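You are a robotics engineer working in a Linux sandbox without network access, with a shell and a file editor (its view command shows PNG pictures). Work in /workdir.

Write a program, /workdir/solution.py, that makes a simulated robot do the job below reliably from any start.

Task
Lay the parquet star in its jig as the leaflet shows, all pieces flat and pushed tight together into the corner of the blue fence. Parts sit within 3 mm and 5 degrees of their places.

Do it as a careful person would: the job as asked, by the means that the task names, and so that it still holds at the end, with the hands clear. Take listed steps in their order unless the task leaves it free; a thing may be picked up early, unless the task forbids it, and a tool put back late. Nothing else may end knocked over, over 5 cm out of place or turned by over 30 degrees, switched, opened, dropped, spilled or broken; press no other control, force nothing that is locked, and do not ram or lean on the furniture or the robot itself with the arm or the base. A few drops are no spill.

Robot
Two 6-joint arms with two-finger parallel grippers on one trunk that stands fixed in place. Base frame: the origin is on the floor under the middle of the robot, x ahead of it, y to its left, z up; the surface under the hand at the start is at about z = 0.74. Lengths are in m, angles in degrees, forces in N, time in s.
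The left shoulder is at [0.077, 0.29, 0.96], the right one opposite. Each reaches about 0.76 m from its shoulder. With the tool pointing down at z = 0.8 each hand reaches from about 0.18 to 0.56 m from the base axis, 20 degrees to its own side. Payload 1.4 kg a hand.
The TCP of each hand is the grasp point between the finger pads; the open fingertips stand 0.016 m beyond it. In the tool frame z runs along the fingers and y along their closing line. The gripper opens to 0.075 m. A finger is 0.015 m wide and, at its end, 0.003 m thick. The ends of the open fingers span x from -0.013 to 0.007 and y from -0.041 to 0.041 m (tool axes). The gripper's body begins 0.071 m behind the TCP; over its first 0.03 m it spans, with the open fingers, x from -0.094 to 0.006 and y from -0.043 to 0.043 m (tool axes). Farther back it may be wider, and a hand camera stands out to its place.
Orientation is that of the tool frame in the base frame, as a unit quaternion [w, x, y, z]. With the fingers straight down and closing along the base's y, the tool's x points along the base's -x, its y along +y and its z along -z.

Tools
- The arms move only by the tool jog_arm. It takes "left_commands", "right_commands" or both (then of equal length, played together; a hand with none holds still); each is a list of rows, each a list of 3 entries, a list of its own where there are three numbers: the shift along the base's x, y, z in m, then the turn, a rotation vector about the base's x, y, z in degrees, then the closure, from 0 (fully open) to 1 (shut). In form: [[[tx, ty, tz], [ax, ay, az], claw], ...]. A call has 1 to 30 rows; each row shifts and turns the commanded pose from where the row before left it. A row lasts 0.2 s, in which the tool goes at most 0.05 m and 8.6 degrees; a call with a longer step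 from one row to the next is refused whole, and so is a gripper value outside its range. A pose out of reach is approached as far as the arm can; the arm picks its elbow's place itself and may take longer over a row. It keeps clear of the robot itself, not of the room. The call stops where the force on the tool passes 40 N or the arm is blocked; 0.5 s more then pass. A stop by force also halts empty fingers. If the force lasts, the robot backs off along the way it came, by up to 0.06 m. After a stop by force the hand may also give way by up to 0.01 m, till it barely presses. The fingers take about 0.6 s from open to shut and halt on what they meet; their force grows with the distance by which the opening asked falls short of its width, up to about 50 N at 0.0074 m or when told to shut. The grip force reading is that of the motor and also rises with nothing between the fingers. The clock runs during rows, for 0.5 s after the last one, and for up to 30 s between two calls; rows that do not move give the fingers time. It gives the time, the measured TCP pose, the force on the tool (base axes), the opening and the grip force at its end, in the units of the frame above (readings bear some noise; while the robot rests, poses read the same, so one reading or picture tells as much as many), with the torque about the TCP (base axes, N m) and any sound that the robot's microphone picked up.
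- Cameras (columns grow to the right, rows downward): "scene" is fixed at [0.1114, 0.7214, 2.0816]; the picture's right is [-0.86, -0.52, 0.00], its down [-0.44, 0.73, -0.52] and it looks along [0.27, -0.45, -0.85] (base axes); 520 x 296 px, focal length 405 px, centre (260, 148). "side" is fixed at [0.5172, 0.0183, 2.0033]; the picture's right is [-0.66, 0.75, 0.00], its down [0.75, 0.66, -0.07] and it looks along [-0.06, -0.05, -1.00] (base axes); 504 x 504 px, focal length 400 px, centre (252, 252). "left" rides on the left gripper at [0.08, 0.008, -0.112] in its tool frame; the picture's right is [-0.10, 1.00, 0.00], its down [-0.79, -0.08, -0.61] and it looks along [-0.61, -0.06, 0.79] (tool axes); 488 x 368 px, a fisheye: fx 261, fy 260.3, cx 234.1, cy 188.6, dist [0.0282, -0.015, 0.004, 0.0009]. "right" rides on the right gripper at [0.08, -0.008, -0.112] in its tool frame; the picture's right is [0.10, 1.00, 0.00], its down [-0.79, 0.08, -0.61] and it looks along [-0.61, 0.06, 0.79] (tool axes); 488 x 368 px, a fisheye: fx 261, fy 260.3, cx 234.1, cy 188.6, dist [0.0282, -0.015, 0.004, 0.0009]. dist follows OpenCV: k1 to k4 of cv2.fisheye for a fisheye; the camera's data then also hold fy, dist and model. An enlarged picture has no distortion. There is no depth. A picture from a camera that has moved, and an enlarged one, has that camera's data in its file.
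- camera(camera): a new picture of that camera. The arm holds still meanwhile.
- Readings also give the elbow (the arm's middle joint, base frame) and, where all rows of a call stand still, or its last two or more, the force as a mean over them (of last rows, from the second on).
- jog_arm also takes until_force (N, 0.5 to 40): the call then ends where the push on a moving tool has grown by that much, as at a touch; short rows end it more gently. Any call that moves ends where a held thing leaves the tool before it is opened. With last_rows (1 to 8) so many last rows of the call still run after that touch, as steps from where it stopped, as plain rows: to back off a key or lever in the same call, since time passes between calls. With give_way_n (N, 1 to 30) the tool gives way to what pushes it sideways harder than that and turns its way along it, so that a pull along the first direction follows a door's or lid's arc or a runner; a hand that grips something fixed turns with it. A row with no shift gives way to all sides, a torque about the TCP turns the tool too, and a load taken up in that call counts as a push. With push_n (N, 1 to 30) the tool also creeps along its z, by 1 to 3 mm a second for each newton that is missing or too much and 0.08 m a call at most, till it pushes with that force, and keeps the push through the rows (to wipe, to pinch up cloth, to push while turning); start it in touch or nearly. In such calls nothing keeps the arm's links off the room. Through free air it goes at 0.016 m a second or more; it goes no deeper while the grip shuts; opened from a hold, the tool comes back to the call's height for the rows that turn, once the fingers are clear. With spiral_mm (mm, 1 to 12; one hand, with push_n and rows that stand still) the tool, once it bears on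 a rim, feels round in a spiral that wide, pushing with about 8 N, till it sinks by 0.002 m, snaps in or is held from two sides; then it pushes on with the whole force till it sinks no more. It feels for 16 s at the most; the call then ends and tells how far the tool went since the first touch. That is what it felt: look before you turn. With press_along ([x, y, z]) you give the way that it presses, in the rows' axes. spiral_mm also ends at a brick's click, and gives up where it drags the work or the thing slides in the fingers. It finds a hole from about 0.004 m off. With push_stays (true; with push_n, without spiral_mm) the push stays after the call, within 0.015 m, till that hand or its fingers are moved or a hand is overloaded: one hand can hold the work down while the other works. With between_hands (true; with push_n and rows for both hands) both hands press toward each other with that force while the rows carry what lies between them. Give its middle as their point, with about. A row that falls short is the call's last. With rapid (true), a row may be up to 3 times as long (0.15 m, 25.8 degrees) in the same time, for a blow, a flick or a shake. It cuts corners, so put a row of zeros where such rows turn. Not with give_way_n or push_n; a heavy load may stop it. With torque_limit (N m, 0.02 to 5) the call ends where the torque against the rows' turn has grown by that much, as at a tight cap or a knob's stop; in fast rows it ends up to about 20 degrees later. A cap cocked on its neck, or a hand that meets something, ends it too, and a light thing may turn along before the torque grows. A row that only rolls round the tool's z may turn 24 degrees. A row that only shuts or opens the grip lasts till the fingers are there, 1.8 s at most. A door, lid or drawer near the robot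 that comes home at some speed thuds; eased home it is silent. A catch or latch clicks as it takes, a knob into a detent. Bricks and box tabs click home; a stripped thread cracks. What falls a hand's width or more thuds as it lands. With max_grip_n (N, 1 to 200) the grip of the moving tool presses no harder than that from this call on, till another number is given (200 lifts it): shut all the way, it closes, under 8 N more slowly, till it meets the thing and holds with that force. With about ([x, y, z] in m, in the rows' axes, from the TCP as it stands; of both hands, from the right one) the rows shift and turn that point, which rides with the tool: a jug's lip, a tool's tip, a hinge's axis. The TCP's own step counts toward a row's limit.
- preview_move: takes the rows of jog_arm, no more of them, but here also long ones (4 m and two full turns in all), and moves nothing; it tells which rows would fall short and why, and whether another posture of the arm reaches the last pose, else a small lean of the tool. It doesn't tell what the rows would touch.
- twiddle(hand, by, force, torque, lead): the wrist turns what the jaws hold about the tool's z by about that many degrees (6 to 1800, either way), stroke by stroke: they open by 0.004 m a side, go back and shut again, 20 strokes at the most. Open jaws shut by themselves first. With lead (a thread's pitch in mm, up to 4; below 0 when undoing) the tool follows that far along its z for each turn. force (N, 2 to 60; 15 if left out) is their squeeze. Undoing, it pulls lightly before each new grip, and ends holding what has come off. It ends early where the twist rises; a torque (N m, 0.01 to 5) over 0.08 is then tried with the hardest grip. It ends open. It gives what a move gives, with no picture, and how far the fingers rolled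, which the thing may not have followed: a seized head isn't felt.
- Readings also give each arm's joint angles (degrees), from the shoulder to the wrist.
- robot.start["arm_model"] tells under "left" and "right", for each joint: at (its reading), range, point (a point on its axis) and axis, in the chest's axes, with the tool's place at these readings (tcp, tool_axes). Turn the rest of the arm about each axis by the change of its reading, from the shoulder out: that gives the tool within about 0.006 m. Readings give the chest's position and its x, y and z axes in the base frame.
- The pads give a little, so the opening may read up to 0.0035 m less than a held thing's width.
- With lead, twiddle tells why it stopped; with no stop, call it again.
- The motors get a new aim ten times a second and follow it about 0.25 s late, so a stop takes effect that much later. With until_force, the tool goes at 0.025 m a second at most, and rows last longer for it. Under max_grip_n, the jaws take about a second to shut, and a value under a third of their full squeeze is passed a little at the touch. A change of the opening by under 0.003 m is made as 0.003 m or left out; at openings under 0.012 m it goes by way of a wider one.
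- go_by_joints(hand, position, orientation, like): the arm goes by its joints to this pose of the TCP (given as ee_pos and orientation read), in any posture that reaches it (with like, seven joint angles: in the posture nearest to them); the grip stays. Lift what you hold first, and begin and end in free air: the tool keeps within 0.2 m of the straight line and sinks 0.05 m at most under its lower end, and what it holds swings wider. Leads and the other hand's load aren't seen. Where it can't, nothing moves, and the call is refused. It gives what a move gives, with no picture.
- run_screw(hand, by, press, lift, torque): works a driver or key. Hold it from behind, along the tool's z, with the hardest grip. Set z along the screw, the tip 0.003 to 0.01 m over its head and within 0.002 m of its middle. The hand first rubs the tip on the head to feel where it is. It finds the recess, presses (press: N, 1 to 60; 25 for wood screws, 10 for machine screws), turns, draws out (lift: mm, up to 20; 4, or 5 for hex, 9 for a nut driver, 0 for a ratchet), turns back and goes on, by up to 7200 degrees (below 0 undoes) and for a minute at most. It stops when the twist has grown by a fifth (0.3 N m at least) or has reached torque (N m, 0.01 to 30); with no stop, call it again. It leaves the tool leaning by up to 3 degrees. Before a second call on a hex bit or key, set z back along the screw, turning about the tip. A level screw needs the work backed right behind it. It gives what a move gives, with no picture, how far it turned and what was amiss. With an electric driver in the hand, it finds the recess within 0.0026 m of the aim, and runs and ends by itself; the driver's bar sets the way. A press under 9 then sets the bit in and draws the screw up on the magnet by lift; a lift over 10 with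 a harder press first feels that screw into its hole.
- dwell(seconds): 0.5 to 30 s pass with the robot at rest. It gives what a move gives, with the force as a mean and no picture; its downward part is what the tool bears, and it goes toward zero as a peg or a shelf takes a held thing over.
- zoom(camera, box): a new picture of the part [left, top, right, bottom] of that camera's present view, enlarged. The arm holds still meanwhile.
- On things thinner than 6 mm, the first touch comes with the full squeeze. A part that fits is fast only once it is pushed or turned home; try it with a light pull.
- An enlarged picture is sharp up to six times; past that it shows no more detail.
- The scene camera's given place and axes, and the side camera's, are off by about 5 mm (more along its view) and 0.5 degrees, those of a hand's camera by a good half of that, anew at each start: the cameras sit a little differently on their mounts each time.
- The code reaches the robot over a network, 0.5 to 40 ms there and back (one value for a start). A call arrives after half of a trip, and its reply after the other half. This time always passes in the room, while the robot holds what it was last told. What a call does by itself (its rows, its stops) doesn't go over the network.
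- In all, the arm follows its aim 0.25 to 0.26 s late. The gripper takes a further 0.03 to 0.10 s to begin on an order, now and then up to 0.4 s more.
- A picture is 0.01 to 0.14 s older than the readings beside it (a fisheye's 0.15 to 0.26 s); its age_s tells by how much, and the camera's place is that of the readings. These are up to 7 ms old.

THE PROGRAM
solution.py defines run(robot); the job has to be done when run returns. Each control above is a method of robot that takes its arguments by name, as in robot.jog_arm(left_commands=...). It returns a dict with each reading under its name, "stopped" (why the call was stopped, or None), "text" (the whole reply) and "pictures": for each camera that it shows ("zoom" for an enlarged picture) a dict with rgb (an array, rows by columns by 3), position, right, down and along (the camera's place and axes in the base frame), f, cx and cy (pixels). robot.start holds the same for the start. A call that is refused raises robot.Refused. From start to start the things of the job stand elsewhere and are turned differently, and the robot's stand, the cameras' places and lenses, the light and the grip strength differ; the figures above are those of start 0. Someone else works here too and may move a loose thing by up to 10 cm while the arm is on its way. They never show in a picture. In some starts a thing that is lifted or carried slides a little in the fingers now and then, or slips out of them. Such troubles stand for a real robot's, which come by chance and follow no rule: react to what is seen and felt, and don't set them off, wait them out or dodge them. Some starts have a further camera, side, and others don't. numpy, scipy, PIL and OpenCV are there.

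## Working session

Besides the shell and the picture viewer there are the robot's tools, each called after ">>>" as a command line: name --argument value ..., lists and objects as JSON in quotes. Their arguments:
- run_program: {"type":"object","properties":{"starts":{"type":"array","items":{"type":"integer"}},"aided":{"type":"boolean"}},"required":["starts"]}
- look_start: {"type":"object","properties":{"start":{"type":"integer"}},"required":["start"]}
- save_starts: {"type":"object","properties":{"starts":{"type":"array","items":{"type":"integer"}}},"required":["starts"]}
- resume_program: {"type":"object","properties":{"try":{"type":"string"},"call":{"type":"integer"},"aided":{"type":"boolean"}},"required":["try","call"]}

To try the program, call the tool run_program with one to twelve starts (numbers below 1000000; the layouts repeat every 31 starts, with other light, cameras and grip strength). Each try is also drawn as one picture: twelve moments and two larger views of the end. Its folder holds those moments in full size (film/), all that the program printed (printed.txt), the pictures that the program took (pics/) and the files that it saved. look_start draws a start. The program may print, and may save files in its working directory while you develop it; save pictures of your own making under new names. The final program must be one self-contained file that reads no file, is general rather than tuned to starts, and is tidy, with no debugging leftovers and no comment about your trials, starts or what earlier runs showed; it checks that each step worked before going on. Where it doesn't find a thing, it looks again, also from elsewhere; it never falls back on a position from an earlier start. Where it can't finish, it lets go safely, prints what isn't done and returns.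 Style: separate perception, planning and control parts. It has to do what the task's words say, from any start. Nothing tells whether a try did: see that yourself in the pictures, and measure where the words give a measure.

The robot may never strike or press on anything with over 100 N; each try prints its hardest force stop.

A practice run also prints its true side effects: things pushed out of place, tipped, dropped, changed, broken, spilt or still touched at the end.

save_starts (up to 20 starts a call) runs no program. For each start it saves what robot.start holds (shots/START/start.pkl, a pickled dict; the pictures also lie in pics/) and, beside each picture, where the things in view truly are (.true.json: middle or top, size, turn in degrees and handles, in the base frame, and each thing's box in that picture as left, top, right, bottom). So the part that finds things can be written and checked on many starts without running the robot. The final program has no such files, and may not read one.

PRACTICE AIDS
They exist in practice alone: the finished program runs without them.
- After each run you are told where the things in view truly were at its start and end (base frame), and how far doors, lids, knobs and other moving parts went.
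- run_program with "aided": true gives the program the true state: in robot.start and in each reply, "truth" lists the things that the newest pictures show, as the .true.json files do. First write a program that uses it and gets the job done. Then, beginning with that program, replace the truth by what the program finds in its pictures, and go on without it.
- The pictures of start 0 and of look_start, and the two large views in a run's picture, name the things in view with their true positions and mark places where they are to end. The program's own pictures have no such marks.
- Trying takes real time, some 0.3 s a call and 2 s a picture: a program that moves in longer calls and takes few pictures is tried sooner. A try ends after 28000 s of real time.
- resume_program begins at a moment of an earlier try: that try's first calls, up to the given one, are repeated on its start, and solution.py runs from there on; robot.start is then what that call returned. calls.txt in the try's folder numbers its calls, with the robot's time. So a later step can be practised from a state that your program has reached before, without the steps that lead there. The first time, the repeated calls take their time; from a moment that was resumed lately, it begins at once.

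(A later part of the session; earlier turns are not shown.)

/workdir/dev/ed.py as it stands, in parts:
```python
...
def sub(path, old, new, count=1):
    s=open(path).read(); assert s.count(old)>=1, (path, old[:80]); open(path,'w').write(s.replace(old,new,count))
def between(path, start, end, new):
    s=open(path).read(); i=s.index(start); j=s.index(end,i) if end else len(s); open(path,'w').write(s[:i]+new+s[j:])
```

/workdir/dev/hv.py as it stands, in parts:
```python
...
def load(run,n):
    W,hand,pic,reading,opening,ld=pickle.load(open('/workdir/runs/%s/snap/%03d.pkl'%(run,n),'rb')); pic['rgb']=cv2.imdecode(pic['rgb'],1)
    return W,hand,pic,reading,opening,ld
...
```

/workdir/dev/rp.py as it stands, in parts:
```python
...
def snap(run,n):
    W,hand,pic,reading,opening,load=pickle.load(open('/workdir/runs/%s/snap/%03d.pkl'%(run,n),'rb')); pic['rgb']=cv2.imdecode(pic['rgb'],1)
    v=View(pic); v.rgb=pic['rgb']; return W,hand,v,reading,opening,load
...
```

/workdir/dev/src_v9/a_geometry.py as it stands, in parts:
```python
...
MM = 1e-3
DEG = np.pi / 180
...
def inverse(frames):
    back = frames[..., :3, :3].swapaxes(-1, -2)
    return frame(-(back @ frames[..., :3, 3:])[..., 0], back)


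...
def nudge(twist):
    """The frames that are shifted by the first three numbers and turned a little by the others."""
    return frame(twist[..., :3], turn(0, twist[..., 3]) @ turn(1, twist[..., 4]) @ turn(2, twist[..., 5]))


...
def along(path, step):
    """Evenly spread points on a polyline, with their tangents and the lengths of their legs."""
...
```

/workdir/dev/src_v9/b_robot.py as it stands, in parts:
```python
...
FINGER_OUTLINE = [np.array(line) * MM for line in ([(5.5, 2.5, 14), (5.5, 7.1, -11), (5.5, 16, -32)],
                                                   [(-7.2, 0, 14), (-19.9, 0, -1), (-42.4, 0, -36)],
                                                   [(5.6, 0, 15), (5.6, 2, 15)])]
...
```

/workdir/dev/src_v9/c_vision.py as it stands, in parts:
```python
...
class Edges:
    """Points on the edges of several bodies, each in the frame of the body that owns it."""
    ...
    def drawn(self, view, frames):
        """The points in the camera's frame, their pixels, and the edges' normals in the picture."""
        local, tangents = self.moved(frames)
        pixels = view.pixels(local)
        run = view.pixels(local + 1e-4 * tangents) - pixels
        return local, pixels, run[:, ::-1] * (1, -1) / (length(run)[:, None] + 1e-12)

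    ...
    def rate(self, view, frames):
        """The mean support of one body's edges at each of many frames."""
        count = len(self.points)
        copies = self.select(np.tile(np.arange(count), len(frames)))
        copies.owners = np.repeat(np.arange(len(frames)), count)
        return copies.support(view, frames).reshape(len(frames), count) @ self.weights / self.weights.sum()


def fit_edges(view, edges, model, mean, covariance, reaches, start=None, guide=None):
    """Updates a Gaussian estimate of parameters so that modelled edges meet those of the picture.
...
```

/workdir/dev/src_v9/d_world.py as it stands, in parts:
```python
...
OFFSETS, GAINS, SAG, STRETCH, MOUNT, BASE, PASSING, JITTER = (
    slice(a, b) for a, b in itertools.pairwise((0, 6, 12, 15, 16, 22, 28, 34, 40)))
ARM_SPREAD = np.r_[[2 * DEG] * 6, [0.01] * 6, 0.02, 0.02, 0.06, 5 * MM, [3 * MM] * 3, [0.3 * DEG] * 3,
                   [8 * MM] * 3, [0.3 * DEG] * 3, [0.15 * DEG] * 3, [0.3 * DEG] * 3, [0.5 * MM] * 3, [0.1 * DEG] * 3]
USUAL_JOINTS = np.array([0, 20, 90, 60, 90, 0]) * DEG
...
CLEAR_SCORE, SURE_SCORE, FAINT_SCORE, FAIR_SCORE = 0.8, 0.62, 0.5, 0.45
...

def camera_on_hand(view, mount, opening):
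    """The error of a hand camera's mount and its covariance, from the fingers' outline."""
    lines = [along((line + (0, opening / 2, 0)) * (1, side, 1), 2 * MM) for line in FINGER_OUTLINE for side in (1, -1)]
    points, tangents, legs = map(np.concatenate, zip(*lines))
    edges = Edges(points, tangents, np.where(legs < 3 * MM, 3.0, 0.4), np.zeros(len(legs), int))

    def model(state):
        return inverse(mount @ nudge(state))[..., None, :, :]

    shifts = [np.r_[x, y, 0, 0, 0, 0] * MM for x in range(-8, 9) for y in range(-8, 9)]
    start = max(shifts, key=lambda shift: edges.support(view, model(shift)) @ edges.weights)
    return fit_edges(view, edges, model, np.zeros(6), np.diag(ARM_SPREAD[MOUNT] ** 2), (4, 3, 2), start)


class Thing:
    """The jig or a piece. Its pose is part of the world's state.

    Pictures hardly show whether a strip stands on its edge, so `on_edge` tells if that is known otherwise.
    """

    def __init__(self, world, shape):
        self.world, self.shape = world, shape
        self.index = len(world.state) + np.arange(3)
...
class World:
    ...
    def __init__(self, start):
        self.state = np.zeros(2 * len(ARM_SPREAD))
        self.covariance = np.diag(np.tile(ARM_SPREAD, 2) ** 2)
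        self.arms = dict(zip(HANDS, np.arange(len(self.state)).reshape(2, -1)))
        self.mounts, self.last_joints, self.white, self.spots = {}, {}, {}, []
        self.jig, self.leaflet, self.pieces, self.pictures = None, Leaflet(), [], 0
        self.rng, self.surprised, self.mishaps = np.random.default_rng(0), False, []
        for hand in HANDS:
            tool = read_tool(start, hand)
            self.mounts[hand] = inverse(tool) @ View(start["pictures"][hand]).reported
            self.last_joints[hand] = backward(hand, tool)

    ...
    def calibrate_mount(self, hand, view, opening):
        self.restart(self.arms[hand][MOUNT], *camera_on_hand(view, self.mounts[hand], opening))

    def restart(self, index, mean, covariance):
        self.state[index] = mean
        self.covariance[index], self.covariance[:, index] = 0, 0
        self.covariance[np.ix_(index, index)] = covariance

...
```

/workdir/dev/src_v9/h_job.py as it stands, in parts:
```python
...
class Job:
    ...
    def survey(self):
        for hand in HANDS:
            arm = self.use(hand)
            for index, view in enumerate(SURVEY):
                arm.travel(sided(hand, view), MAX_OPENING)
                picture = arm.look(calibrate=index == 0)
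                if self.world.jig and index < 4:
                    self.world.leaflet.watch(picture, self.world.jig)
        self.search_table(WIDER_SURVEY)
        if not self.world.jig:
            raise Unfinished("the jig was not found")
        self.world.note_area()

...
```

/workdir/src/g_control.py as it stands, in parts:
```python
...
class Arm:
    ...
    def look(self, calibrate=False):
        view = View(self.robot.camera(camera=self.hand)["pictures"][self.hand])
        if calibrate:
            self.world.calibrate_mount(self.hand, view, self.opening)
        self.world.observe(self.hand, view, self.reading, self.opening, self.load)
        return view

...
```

```bash
cd /workdir/dev; cat > cal1.py <<'EOF'
from rp import *
import d_world
def finger_edges(opening):
    lines = [along((line + (0, opening / 2, 0)) * (1, side, 1), 2 * MM) for line in FINGER_OUTLINE for side in (1, -1)]
    points, tangents, legs = map(np.concatenate, zip(*lines))
    return Edges(points, tangents, np.where(legs < 3 * MM, 3.0, 0.4), np.zeros(len(legs), int))
def over(W,hand,v,opening,state,k=2):
    im=cv2.resize(v.rgb,None,fx=k,fy=k,interpolation=cv2.INTER_CUBIC)
    e=finger_edges(opening)
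    _,px,_=e.drawn(v,inverse(W.mounts[hand]@nudge(state))[None])
    for p in px: cv2.circle(im,tuple(np.int32((p+0.5)*k)),1,(255,0,0),-1)
    return im
if __name__=='__main__':
    ims=[]
    for a in sys.argv[1:]:
        run,n=a.split(':'); W,hand,v,reading,opening,load=snap(run,int(n))
        st=W.state[W.arms[hand][MOUNT]]
        print(run,n,hand,opening,np.round(st[:3]/MM,1),np.round(st[3:]/DEG,2))
        ims.append(over(W,hand,v,opening,st)[300:,100:880])
    rows=[np.hstack(ims[i:i+2]) for i in range(0,len(ims),2)]
    cv2.imwrite('/tmp/a.png',cv2.cvtColor(np.vstack(rows),cv2.COLOR_RGB2BGR))
EOF
python cal1.py 066_start213:1 066_start213:8 066_start211:1 063_start199:8
```

```text
066_start213 1 left 0.0751 [-3.1  3.7 -2.2] [-0.29 -0.02 -0.33]
066_start213 8 right 0.0751 [ 0.8 -0.8 -0.4] [ 0.04 -0.01 -0.02]
066_start211 1 left 0.0751 [ 3.9  0.5 -1.4] [-0.01  0.05  0.11]
063_start199 8 right 0.075 [-0.   0.8  0.6] [ 0.04 -0.02  0.52]
```

View /tmp/a.png

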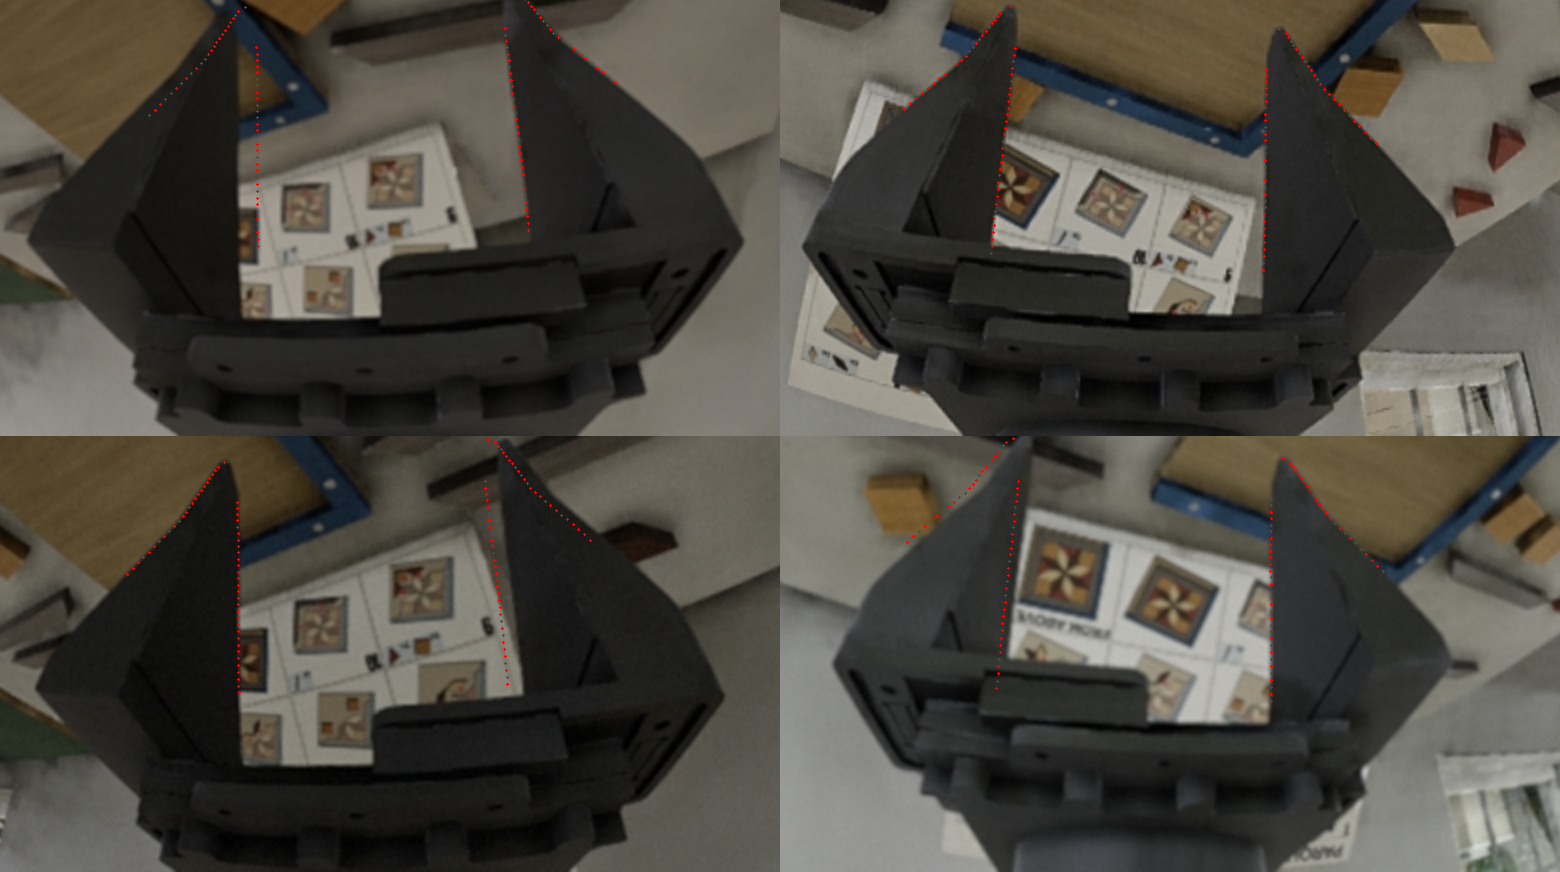

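```bash
cd /workdir/dev; cat > cal2.py <<'EOF'
from cal1 import *
import glob,os,time
def cal(view,mount,opening):
    edges=finger_edges(opening)
    def model(state):
        return inverse(mount @ nudge(state))[..., None, :, :]
    steps=np.arange(-9,10)
    starts=[]
    for z in range(-18,19,3):
        shifts=np.array([(x,y,z,0,0,0) for x in steps for y in steps])*MM
        starts.append(shifts[edges.rate(view,model(shifts)[:,0]).argmax()])
    cov=np.diag(np.array([3*MM,3*MM,6*MM,.3*DEG,.3*DEG,.3*DEG])**2)
    fits=[fit_edges(view,edges,model,np.zeros(6),cov,(4,3,2),s) for s in starts]
    rates=edges.rate(view,model(np.array([f[0] for f in fits]))[:,0])
    return fits[rates.argmax()],rates.max(),edges,model
if __name__=='__main__':
  out=[]
  for d in sorted(glob.glob('/workdir/runs/0[56]*_start*')):
    run=os.path.basename(d)
    if run<'055': continue
    for n in (1,8):
        try: W,hand,v,reading,opening,load=snap(run,n)
        except Exception as e: continue
        st=W.state[W.arms[hand][MOUNT]]
        t=time.time(); (s,c),r,edges,model=cal(v,W.mounts[hand],opening); t=time.time()-t
        r0=edges.rate(v,model(st))[0]
        try:
            Wf=pickle.load(open(d+'/world.pkl','rb')); Wf=Wf[0] if isinstance(Wf,tuple) else Wf
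            stretch=Wf.state[Wf.arms[hand][STRETCH]][0]/MM; mf=Wf.state[Wf.arms[hand][MOUNT]]
        except Exception as e: stretch=np.nan; mf=st*np.nan
        print(run,hand[0],'old',np.round(st[:3]/MM,1),'%.2f'%r0,'new',np.round(s[:3]/MM,1),np.round(s[3:]/DEG,2),'%.2f'%r,'stretch %.1f'%stretch,'%.1fs'%t, '***' if r>r0+0.05 else '')
EOF
python cal2.py
```

```text
055_start172 l old [1.9 1.6 0.1] 0.95 new [1.9 1.6 0.1] [-0.19 -0.04  0.07] 0.95 stretch -4.8 1.9s 
055_start172 r old [ 4.6 -0.1 -0.5] 0.63 new [ 3.6  0.5 -6.3] [0.09 0.06 0.04] 0.93 stretch -10.7 2.0s ***
055_start173 l old [3.7 0.1 2.1] 0.94 new [3.7 0.  2.1] [-0.03  0.07  0.09] 0.94 stretch -1.7 2.0s 
055_start173 r old [0.4 0.1 0.7] 0.90 new [0.4 0.  0.7] [ 0.15 -0.12 -0.11] 0.90 stretch -3.7 2.0s 
055_start174 l old [-0.6  4.1 -0.2] 0.94 new [-0.6  4.1 -0.2] [-0.09 -0.12  0.17] 0.94 stretch -4.5 2.1s 
055_start174 r old [-1.9  0.2  5.8] 0.95 new [-2.   0.1  5.8] [ 0.01 -0.05  0.09] 0.95 stretch -4.6 1.9s 
055_start175 l old [-2.5  1.3  3.6] 0.97 new [-2.6  1.3  3.7] [-0.01 -0.15 -0.05] 0.97 stretch -4.2 2.0s 
055_start175 r old [-0.8  2.8  3.2] 0.95 new [-0.7  2.8  3.2] [-0.31  0.14  0.13] 0.95 stretch -3.2 1.9s 
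055_start176 l old [1.9 0.4 1. ] 0.94 new [2.  0.4 1.1] [-0.   -0.07 -0.03] 0.94 stretch -4.6 1.9s 
055_start176 r old [-1.3  4.   1.2] 0.89 new [-1.2  4.   1.2] [-0.1   0.01  0.2 ] 0.90 stretch -5.4 2.0s 
055_start177 l old [0.3 0.4 1.7] 0.95 new [0.3 0.4 1.7] [-0.21  0.05 -0.16] 0.95 stretch -4.1 1.9s 
055_start177 r old [-0.2  1.  -0.7] 0.64 new [-1.4 -0.1  5.9] [-0.29 -0.09 -0.04] 0.97 stretch 0.2 1.8s ***
055_start178 l old [ 1.3 -0.   0. ] 0.97 new [ 1.3 -0.   0. ] [0.02 0.01 0.27] 0.97 stretch -3.4 1.9s 
055_start178 r old [ 3.8 -1.5 -1.4] 0.63 new [ 2.3 -1.6  4.3] [0.09 0.08 0.38] 0.96 stretch -0.8 1.8s ***
055_start179 l old [0.2 0.6 2. ] 0.97 new [0.2 0.6 2. ] [-0.    0.09  0.36] 0.97 stretch -2.7 2.0s 
055_start179 r old [ 3.3 -1.6  1.4] 0.96 new [ 3.3 -1.6  1.4] [-0.14 -0.04  0.04] 0.96 stretch -4.5 1.9s 
055_start180 l old [-1.3  0.7  0.7] 0.95 new [-1.3  0.7  0.7] [ 0.11 -0.04  0.1 ] 0.95 stretch -2.3 1.9s 
055_start180 r old [1.6 1.3 1.6] 0.93 new [1.6 1.3 1.6] [0.   0.08 0.02] 0.93 stretch -3.4 1.9s 
055_start181 l old [-0.6 -0.9  2.5] 0.94 new [-0.6 -0.9  2.6] [-0.05 -0.08  0.35] 0.94 stretch -3.5 2.0s 
055_start181 r old [-0.   3.2  1.9] 0.95 new [-0.   3.2  1.9] [ 0.05  0.21 -0.02] 0.95 stretch -5.0 1.9s 
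055_start182 l old [-0.6 -0.6  2.8] 0.97 new [-0.5 -0.6  2.8] [-0.03 -0.02  0.08] 0.97 stretch -3.5 1.9s 
055_start182 r old [-1.3 -0.6  3.3] 0.93 new [-1.3 -0.6  3.3] [-0.06  0.07 -0.19] 0.93 stretch -4.6 1.9s 
055_start184 l old [ 0.1  1.2 -0.4] 0.61 new [1.8 0.6 5.8] [-0.13 -0.12 -0.  ] 0.92 stretch -0.2 2.0s ***
055_start184 r old [2.7 6.9 1.6] 0.65 new [ 3.  -1.5  4.5] [0.08 0.14 0.01] 0.93 stretch 1.4 2.5s ***
056_start172 l old [2.6 0.9 0. ] 0.98 new [ 1.9  1.5 -0. ] [-0.22 -0.06  0.11] 0.98 stretch nan 2.0s 
058_start172 l old [2.6 0.9 0. ] 0.64 new [3.7 5.6 3. ] [-0.12  0.14 -0.02] 0.71 stretch -4.9 1.9s ***
058_start172 l old [2.6 0.9 0. ] 0.46 new [ 7.1 -2.1  0.7] [ 0.05  0.11 -0.2 ] 0.67 stretch -4.9 2.1s ***
059_start172 l old [2.6 0.9 0. ] 0.61 new [ 4.2 -1.4 -4.8] [ 0.2  -0.14  0.15] 0.75 stretch nan 1.9s ***
059_start172 r old [ 4.2 -1.3 -1.7] 0.37 new [ 3.4 -0.3 -5.4] [-0.26 -0.03 -0.07] 0.88 stretch nan 1.9s ***
060_start175 l old [-2.3  1.1  3.5] 0.74 new [-3.5  0.9 -3.7] [ 0.06  0.2  -0.5 ] 0.89 stretch nan 1.8s ***
060_start175 r old [-0.7  2.4  3.2] 0.94 new [-0.3  3.   3.2] [-0.13 -0.07  0.21] 0.94 stretch nan 1.9s 
061_start172 l old [2.6 0.9 0. ] 0.63 new [3.4 2.8 6.8] [-0.13  0.14 -0.2 ] 0.74 stretch -4.9 2.0s ***
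061_start172 l old [2.6 0.9 0. ] 0.94 new [1.7 1.8 0.3] [ 0.    0.01 -0.11] 0.95 stretch -4.9 1.9s 
062_start175 r old [-0.7  2.4  3.2] 0.91 new [-0.2  2.8  3.5] [-0.2  -0.05  0.28] 0.92 stretch -3.6 1.9s 
062_start175 r old [-0.7  2.4  3.2] 0.47 new [-0.6  3.5  3.1] [-0.14 -0.03 -0.1 ] 0.43 stretch -3.6 1.9s 
063_start190 l old [-2.5 -4.7 -1. ] 0.91 new [-2.5 -4.7 -1.1] [ 0.07 -0.07  0.31] 0.91 stretch -3.3 2.0s 
063_start190 r old [-3.4  1.   0.2] 0.93 new [-3.4  1.   0.2] [-0.17  0.01 -0.06] 0.93 stretch -5.3 1.9s 
063_start191 l old [0.4 1.8 4.2] 0.96 new [0.4 1.7 4.2] [-0.08 -0.11  0.16] 0.96 stretch -2.5 1.9s 
063_start191 r old [-0.5 -2.5 -0.7] 0.97 new [-0.6 -2.5 -0.7] [ 0.    0.01 -0.16] 0.97 stretch -3.8 1.9s 
063_start192 l old [-0.7  0.3  2.8] 0.96 new [-0.6  0.3  2.9] [-0.03  0.11  0.01] 0.96 stretch -3.4 1.9s 
063_start192 r old [-1.4  2.8  0.5] 0.93 new [-1.5  2.9  0.5] [-0.06  0.06 -0.13] 0.93 stretch -3.9 1.9s 
063_start193 l old [ 1.2  1.3 -2. ] 0.90 new [ 1.2  1.3 -2. ] [0.07 0.1  0.28] 0.91 stretch -4.1 1.9s 
063_start193 r old [-1.7  1.5  0.8] 0.91 new [-1.6  1.5  0.8] [-0.05  0.09 -0.08] 0.91 stretch -4.5 1.9s 
063_start194 l old [-1.2  0.5 -2.2] 0.94 new [-1.2  0.6 -2.2] [-0.01  0.05 -0.23] 0.94 stretch -3.4 1.8s 
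063_start194 r old [ 1.1  0.5 -4.6] 0.98 new [ 1.   0.5 -4.7] [ 0.01  0.01 -0.05] 0.98 stretch -3.5 1.8s 
063_start195 l old [-0.2 -0.5 -2.8] 0.96 new [-0.1 -0.5 -2.8] [ 0.01 -0.13 -0.02] 0.96 stretch -4.1 1.8s 
063_start195 r old [ 0.3  1.7 -2.8] 0.93 new [ 0.3  1.8 -2.9] [-0.11 -0.01  0.27] 0.93 stretch -2.9 1.9s 
063_start196 l old [4.9 2.2 0.2] 0.65 new [3.  1.6 7.4] [-0.05  0.2   0.02] 0.93 stretch 2.1 1.8s ***
063_start196 r old [-0.9  0.3 -2.3] 0.96 new [-0.9  0.3 -2.4] [0.03 0.05 0.06] 0.97 stretch -3.0 1.9s 
063_start197 l old [-2.2 -0.2 -0.1] 0.93 new [-2.2 -0.2 -0.1] [ 0.03 -0.08  0.14] 0.93 stretch -4.5 2.0s 
063_start197 r old [-1.1 -1.7  1.1] 0.96 new [-1.1 -1.7  1.1] [ 0.12  0.   -0.24] 0.96 stretch -3.1 1.8s 
063_start198 l old [-0.4  2.7 -0.7] 0.67 new [1.2 2.  6. ] [-0.13 -0.03 -0.18] 0.97 stretch 1.8 1.9s ***
063_start198 r old [0.1 3.1 4.1] 0.95 new [0.2 3.1 4.2] [-0.07 -0.11  0.13] 0.95 stretch -4.5 1.9s 
063_start199 l old [ 1.8  0.6 -4. ] 0.96 new [ 1.7  0.6 -4.2] [-0.09  0.04 -0.07] 0.96 stretch -2.0 2.0s 
063_start199 r old [-0.   0.8  0.6] 0.59 new [-1.8  1.5 -5.4] [-0.03  0.04  0.07] 0.87 stretch -10.2 1.9s ***
063_start200 l old [-0.5 -0.5  2.1] 0.94 new [-0.6 -0.5  2.1] [ 0.09 -0.05  0.28] 0.94 stretch -1.4 1.9s 
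063_start200 r old [ 0.3 -0.3 -2.3] 0.91 new [ 0.3 -0.3 -2.3] [-0.25 -0.02 -0.11] 0.92 stretch -4.4 1.9s 
063_start201 l old [1.  0.9 0.6] 0.94 new [1.  0.9 0.6] [-0.09 -0.06  0.1 ] 0.94 stretch -4.1 1.9s 
063_start201 r old [-1.3  0.4 -1.7] 0.94 new [-1.3  0.4 -1.7] [-0.03  0.09  0.06] 0.94 stretch -4.4 1.9s 
064_start190 l old [-2.5 -4.7 -1. ] 0.91 new [-2.5 -4.7 -1.1] [ 0.07 -0.07  0.31] 0.91 stretch -2.7 2.0s 
064_start190 r old [-3.4  0.9  0.2] 0.93 new [-3.4  0.9  0.2] [-0.16  0.02 -0.11] 0.93 stretch -4.4 2.0s 
064_start203 l old [-1.   0.8 -0.3] 0.96 new [-1.1  0.7 -0.4] [ 0.03 -0.07 -0.07] 0.96 stretch -3.3 1.9s 
064_start203 r old [ 3.2  1.3 -2.3] 0.91 new [ 3.2  1.4 -2.3] [0.13 0.28 0.07] 0.91 stretch -2.5 1.9s 
064_start205 l old [-4.2 -2.2 -0.6] 0.61 new [-2.6 -3.   5.9] [ 0.09  0.05 -0.02] 0.97 stretch 1.2 1.9s ***
064_start205 r old [-0.9 -3.9 -0.7] 0.58 new [-2.5 -4.1  5.7] [ 0.14  0.1  -0.1 ] 0.97 stretch -0.1 2.0s ***
064_start206 l old [-0.   2.   0.9] 0.95 new [-0.   2.   0.9] [-0.22 -0.08  0.38] 0.95 stretch -3.1 2.0s 
064_start206 r old [ 0.8  2.4 -2.4] 0.94 new [ 0.9  2.4 -2.5] [-0.11  0.17 -0.26] 0.95 stretch -4.0 1.8s 
064_start208 l old [-2.   2.   4.1] 0.96 new [-2.   2.   4.1] [-0.11  0.    0.12] 0.96 stretch -3.2 1.8s 
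064_start208 r old [ 0.4  2.9 -5.3] 0.93 new [ 0.4  2.9 -5.4] [-0.2   0.13  0.04] 0.93 stretch -3.1 1.8s 
064_start209 l old [-3.3  2.9 -0.5] 0.66 new [-0.2  1.7 10.7] [-0.04 -0.16 -0.14] 0.97 stretch 5.6 2.0s ***
064_start209 r old [-1.5  1.3 -3.3] 0.96 new [-1.5  1.3 -3.4] [0.06 0.04 0.22] 0.96 stretch -3.5 1.9s 
064_start210 l old [ 0.5 -0.4  2.1] 0.97 new [ 0.5 -0.4  2.1] [-0.03  0.07  0.09] 0.97 stretch -3.3 1.9s 
064_start210 r old [ 1.4  0.4 -2.7] 0.96 new [ 1.4  0.4 -2.8] [-0.09  0.06  0.04] 0.96 stretch -3.8 2.0s 
064_start211 l old [ 4.1  0.5 -2.3] 0.65 new [ 1.7 -0.4  6.9] [ 0.12  0.04 -0.12] 0.96 stretch 4.3 1.9s ***
064_start211 r old [-2.8 -1.2  0.4] 0.96 new [-2.8 -1.2  0.4] [ 0.03 -0.01 -0.06] 0.96 stretch -2.9 1.8s 
064_start213 l old [-3.1  3.5 -1.9] 0.67 new [0.  1.7 9.8] [-0.1  -0.03  0.06] 0.89 stretch 9.3 1.9s ***
064_start213 r old [ 0.7 -0.9 -0.3] 0.94 new [ 0.7 -0.9 -0.3] [ 0.05  0.02 -0.02] 0.94 stretch -2.4 1.9s 
064_start221 l old [-4.   2.8  5.2] 0.97 new [-4.1  2.7  5.3] [-0.13 -0.05 -0.03] 0.97 stretch -2.3 1.9s 
064_start221 r old [-1.  -2.4 -1.6] 0.92 new [-0.9 -2.4 -1.6] [-0.05 -0.15 -0.15] 0.92 stretch -4.0 1.9s 
064_start226 l old [-2.3  0.   3.2] 0.95 new [-2.3 -0.   3.2] [-0.11  0.    0.26] 0.95 stretch -3.1 1.9s 
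064_start226 r old [-1.6 -0.1  0.8] 0.93 new [-1.6 -0.1  0.8] [-0.06 -0.07  0.08] 0.93 stretch -3.0 2.1s 
064_start252 l old [-0.2 -0.   1.6] 0.98 new [-0.2 -0.1  1.6] [ 0.11 -0.08  0.13] 0.98 stretch -2.7 2.0s 
064_start252 r old [-0.  -1.7  1.1] 0.91 new [-0.1 -1.7  1.2] [-0.08 -0.01  0.18] 0.91 stretch -4.4 2.0s 
065_start175 l old [-2.5  1.4  3.6] 0.97 new [-2.5  1.3  3.6] [ 0.01 -0.15 -0.03] 0.96 stretch -3.5 2.0s 
065_start175 r old [-0.8  2.8  3.2] 0.95 new [-0.8  2.8  3.2] [-0.3   0.14  0.12] 0.95 stretch -2.9 1.9s 
065_start191 l old [0.4 1.8 4.2] 0.96 new [0.4 1.7 4.2] [-0.08 -0.11  0.16] 0.96 stretch -3.2 1.9s 
065_start191 r old [-0.6 -2.5 -0.6] 0.97 new [-0.6 -2.5 -0.6] [ 0.02  0.02 -0.18] 0.97 stretch -3.8 1.9s 
065_start209 l old [-2.9  2.5  1.2] 0.64 new [-0.2  1.7 10.9] [-0.05 -0.13 -0.12] 0.97 stretch 3.5 2.0s ***
065_start209 r old [-1.5  1.2 -3.2] 0.95 new [-1.5  1.3 -3.3] [0.06 0.02 0.19] 0.95 stretch -4.1 1.9s 
065_start213 l old [-3.   3.7 -2. ] 0.69 new [-0.1  1.6  9.7] [-0.15  0.01  0.03] 0.94 stretch 8.7 1.9s ***
065_start213 r old [ 0.8 -0.9 -0.2] 0.94 new [ 0.8 -0.9 -0.2] [0.05 0.   0.02] 0.94 stretch -2.7 2.0s 
066_start193 l old [ 0.8  1.2 -1.7] 0.92 new [ 0.8  1.2 -1.7] [0.1  0.23 0.16] 0.92 stretch -4.3 2.0s 
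066_start193 r old [-1.2  1.6  0.9] 0.92 new [-1.2  1.5  0.9] [ 0.   -0.03  0.03] 0.92 stretch -3.6 2.0s 
066_start196 l old [ 5.1  2.3 -0.2] 0.66 new [3.2 1.6 7.4] [-0.08  0.14  0.08] 0.91 stretch 1.6 1.9s ***
066_start196 r old [-0.9  0.3 -2.3] 0.96 new [-0.9  0.3 -2.4] [0.02 0.04 0.07] 0.97 stretch -2.9 1.9s 
066_start211 l old [ 3.9  0.5 -1.4] 0.65 new [ 1.6 -0.5  7. ] [ 0.09  0.06 -0.14] 0.96 stretch 3.6 2.0s ***
066_start211 r old [-2.8 -1.2  0.5] 0.96 new [-2.8 -1.2  0.5] [ 0.06 -0.   -0.05] 0.96 stretch -2.6 2.0s 
066_start213 l old [-3.1  3.7 -2.2] 0.68 new [-0.1  1.6  9.7] [-0.16  0.01  0.03] 0.94 stretch 10.5 2.0s ***
066_start213 r old [ 0.8 -0.8 -0.4] 0.94 new [ 0.8 -0.8 -0.4] [ 0.06 -0.   -0.03] 0.94 stretch -2.8 2.0s 
```

```bash
cd /workdir/dev; cp -r ../src src_v10; cat > /tmp/e.py <<'EOF'
import sys; sys.path.insert(0,'/workdir/dev')
from ed import *
between(D,'def camera_on_hand','class Thing:','''def camera_on_hand(view, mount, opening):
    """The error of a hand camera's mount, its covariance, and how well the fingers' outline bears it out."""
    lines = [along((line + (0, opening / 2, 0)) * (1, side, 1), 2 * MM) for line in FINGER_OUTLINE for side in (1, -1)]
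    points, tangents, legs = map(np.concatenate, zip(*lines))
    edges = Edges(points, tangents, np.where(legs < 3 * MM, 3.0, 0.4), np.zeros(len(legs), int))

    def model(state):
        return inverse(mount @ nudge(state))[..., None, :, :]

    fits = []
    for depth in range(-18, 19, 3):
        shifts = np.array([(x, y, depth, 0, 0, 0) for x in range(-10, 11) for y in range(-10, 11)]) * MM
        start = shifts[edges.rate(view, model(shifts)[:, 0]).argmax()]
        mean, covariance = fit_edges(view, edges, model, np.zeros(6), np.diag(ARM_SPREAD[MOUNT] ** 2), (4, 3, 2), start)
        fits.append((mean, covariance, edges.rate(view, model(mean))[0]))
    return max(fits, key=lambda fit: fit[2])


''')
sub(D,'''ARM_SPREAD = np.r_[[2 * DEG] * 6, [0.01] * 6, 0.02, 0.02, 0.06, 5 * MM, [3 * MM] * 3, [0.3 * DEG] * 3,
''','''ARM_SPREAD = np.r_[[2 * DEG] * 6, [0.01] * 6, 0.02, 0.02, 0.06, 5 * MM, 3 * MM, 3 * MM, 5 * MM, [0.3 * DEG] * 3,
''')
sub(D,'''        self.restart(self.arms[hand][MOUNT], *camera_on_hand(view, self.mounts[hand], opening))
''','''        """Measures how a hand's camera sits, unless an earlier view has shown that clearly."""
        if self.mount_scores[hand] < CLEAR_SCORE:
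            mean, covariance, score = camera_on_hand(view, self.mounts[hand], opening)
            if score > self.mount_scores[hand]:
                self.mount_scores[hand] = score
                self.restart(self.arms[hand][MOUNT], mean, covariance)
''')
sub(D,'''        self.mounts, self.last_joints, self.white, self.spots = {}, {}, {}, []
''','''        self.mounts, self.mount_scores, self.last_joints, self.white, self.spots = {}, Counter(), {}, {}, []
''')
sub(H,'arm.look(calibrate=index == 0)','arm.look(calibrate=True)')
EOF
python /tmp/e.py; awk 'length>120{print FILENAME": "FNR}' ../src/*.py; grep -n "calibrate" real.py tracing.py; head -20 ../src/a_geometry.py; cat real.py
```

```text
"""Lays the parquet star in its jig.

The hand cameras find the jig and the twenty pieces and calibrate the arms on the way. Each piece
is then carried to just short of its place, in the leaflet's order, and pushed home with the
fingertips. Every step is looked at afterwards and repeated if it did not work.

Parts: geometry, the robot's shape, perception, planning, control, and the job itself.
"""
import itertools
import os
from collections import Counter
from dataclasses import dataclass

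os.environ.setdefault("OPENBLAS_NUM_THREADS", "1")

import cv2
import numpy as np
from scipy import sparse

cv2.setNumThreads(1)
# tracing for runs on the simulated robot
from tracing import *
from t12 import draw
import copy
N=[0]; SNAP=True
def before_obs(W,hand,view,reading,opening,load=None):
    N[0]+=1
    if SNAP:
        pic=dict(PIC[0]); pic['rgb']=cv2.imencode('.png',pic['rgb'])[1]
        pickle.dump((W,hand,pic,reading,opening,load),open('snap/%03d.pkl'%N[0],'wb'))
    return fingertips(W.tool(hand,reading)),{p:(p.pose,p.present) for p in W.pieces},load and load.grasp
def after_obs(W,r,c,hand,view,reading,opening,load=None):
    d=(fingertips(view.camera@inverse(view.mount))-c[0])*1e3; ev=[]
    for p in W.pieces:
        if p not in c[1]: ev.append('+'+nm(p)+ps(p.pose))
        elif c[1][p][1] and not p.present: ev.append('LOST %s %.2f'%(nm(p),p.score))
        elif p.present and not c[1][p][1]: ev.append('FOUND '+nm(p)+ps(p.pose))
        elif p.present and misfit(p.shape,p.pose,c[1][p][0])>4*MM: ev.append('%s moved %.0f'%(nm(p),misfit(p.shape,p.pose,c[1][p][0])*1e3))
    if load: ev.append('held %.2f %s %.1f'%(load.score,((load.grasp-c[2])[:3,3]*1e3),rotation_vector(load.grasp[:3,:3]@c[2][:3,:3].T)[1]/DEG))
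    seen=[p for p in W.things if p.seen_at==W.pictures]
    log('      pic',N[0],hand[0],'tip',d,'seen',len(seen),'%.2f'%np.mean([p.score for p in seen] or [0]),'J%.2f'%W.jig.score if W.jig in seen else '',' '.join(ev))
    im=PIC[0]['rgb'].copy()
    for p in W.things: draw(view,im,p.shape,p.pose,p.level,(0,255,0) if p.seen_at==W.pictures else (255,0,255))
    if load:
        P=view.pixels(apply(inverse(view.mount)@load.grasp,raised(along(closed(load.piece.shape.outline),.004)[0],THICKNESS))); cv2.polylines(im,[np.int32(P*16)],True,(0,255,255),1,cv2.LINE_AA,4)
    cv2.imwrite('%d.jpg'%N[0],im[...,::-1],[cv2.IMWRITE_JPEG_QUALITY,92])
PIC=[None]
wrapm(View,'__init__',lambda v,pic:PIC.__setitem__(0,pic))
wrapm(World,'observe',before_obs,after_obs)
wrapm(Arm,'take',None,lambda a,r,c,reply:(setattr(a,'reply',reply),reply.get('stopped') and log('   STOPPED',reply['stopped'])))
wrapm(Arm,'lower',None,lambda a,r,c,g:log('    lower',r,(fingertips(a.tool)-g[:3])*1e3,'sent',(a.posture-g)[:3]*1e3,'F',np.array(a.reply[a.hand+'_contact_force'])))
wrapm(Arm,'straight',None,lambda a,r,c,g,stride=0,rest=1:stride==6*MM and log('    stroke lag',a.lag*1e3,'F',np.array(a.reply[a.hand+'_contact_force'])))
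wrapm(Arm,'pick',None,lambda a,r,c,p:log('    picked',r,'%.1f'%(a.opening*1e3)))
wrapm(Arm,'take_aim',lambda a,p,h=0:a.world.joints_for(a.hand,tool_frame(p.posture)),lambda a,r,c,p,h=0:r is not None and log('    aimed',nm(p.piece),p.piece.seen_at==a.world.pictures,'%.2f'%p.piece.score,(lambda d:np.r_[rotated(d[:2],-r[3]),d[2]]*1e3)(fingertips(forward(a.hand,a.world.joints_for(a.hand,tool_frame(r))))-fingertips(forward(a.hand,c)))))
def go(robot,upto=None,Job_=Job):
    os.makedirs('snap',exist_ok=True); job,res=main(robot,Job_,upto=upto); print(res); pickle.dump(job.world,open('world.pkl','wb'))
    for cam in ('side','scene'):
        try:
            v=View(robot.start['pictures'][cam]); c=v.pixels(v.local(raised(placed(np.array([[-.122,-.122]]),job.world.jig.pose),BOARD)))[0]
            r=robot.zoom(camera=cam,box=[int(x) for x in np.r_[c-60,c+60]]); cv2.imwrite('end.png',r['pictures']['zoom']['rgb'][...,::-1]); break
        except Exception: pass
def resumed(robot,run,n):
    """job continuing from the moment of picture n of an earlier run"""
    W=pickle.load(open('/workdir/runs/%s/snap/%03d.pkl'%(run,n),'rb')); hand=W[1]; W=W[0]
    class R(Job):
        def __init__(s,robot):
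            s.world=W; s.arms={h:Arm(robot,W,h) for h in HANDS}; s.arm=s.arms[hand]; s.rng=np.random.default_rng(0); s.setbacks=Counter(); s.handled=None; s.laid={}
            for a in s.arms.values(): a.aim_known=False
            for sl in SLOTS:
                for p in W.pieces:
                    if p.present and p.shape is sl.shape and misfit(p.shape,relative(W.jig.pose,p.pose),sl.pose)<.013: s.laid[sl]=p
        def survey(s): pass
    return R
```

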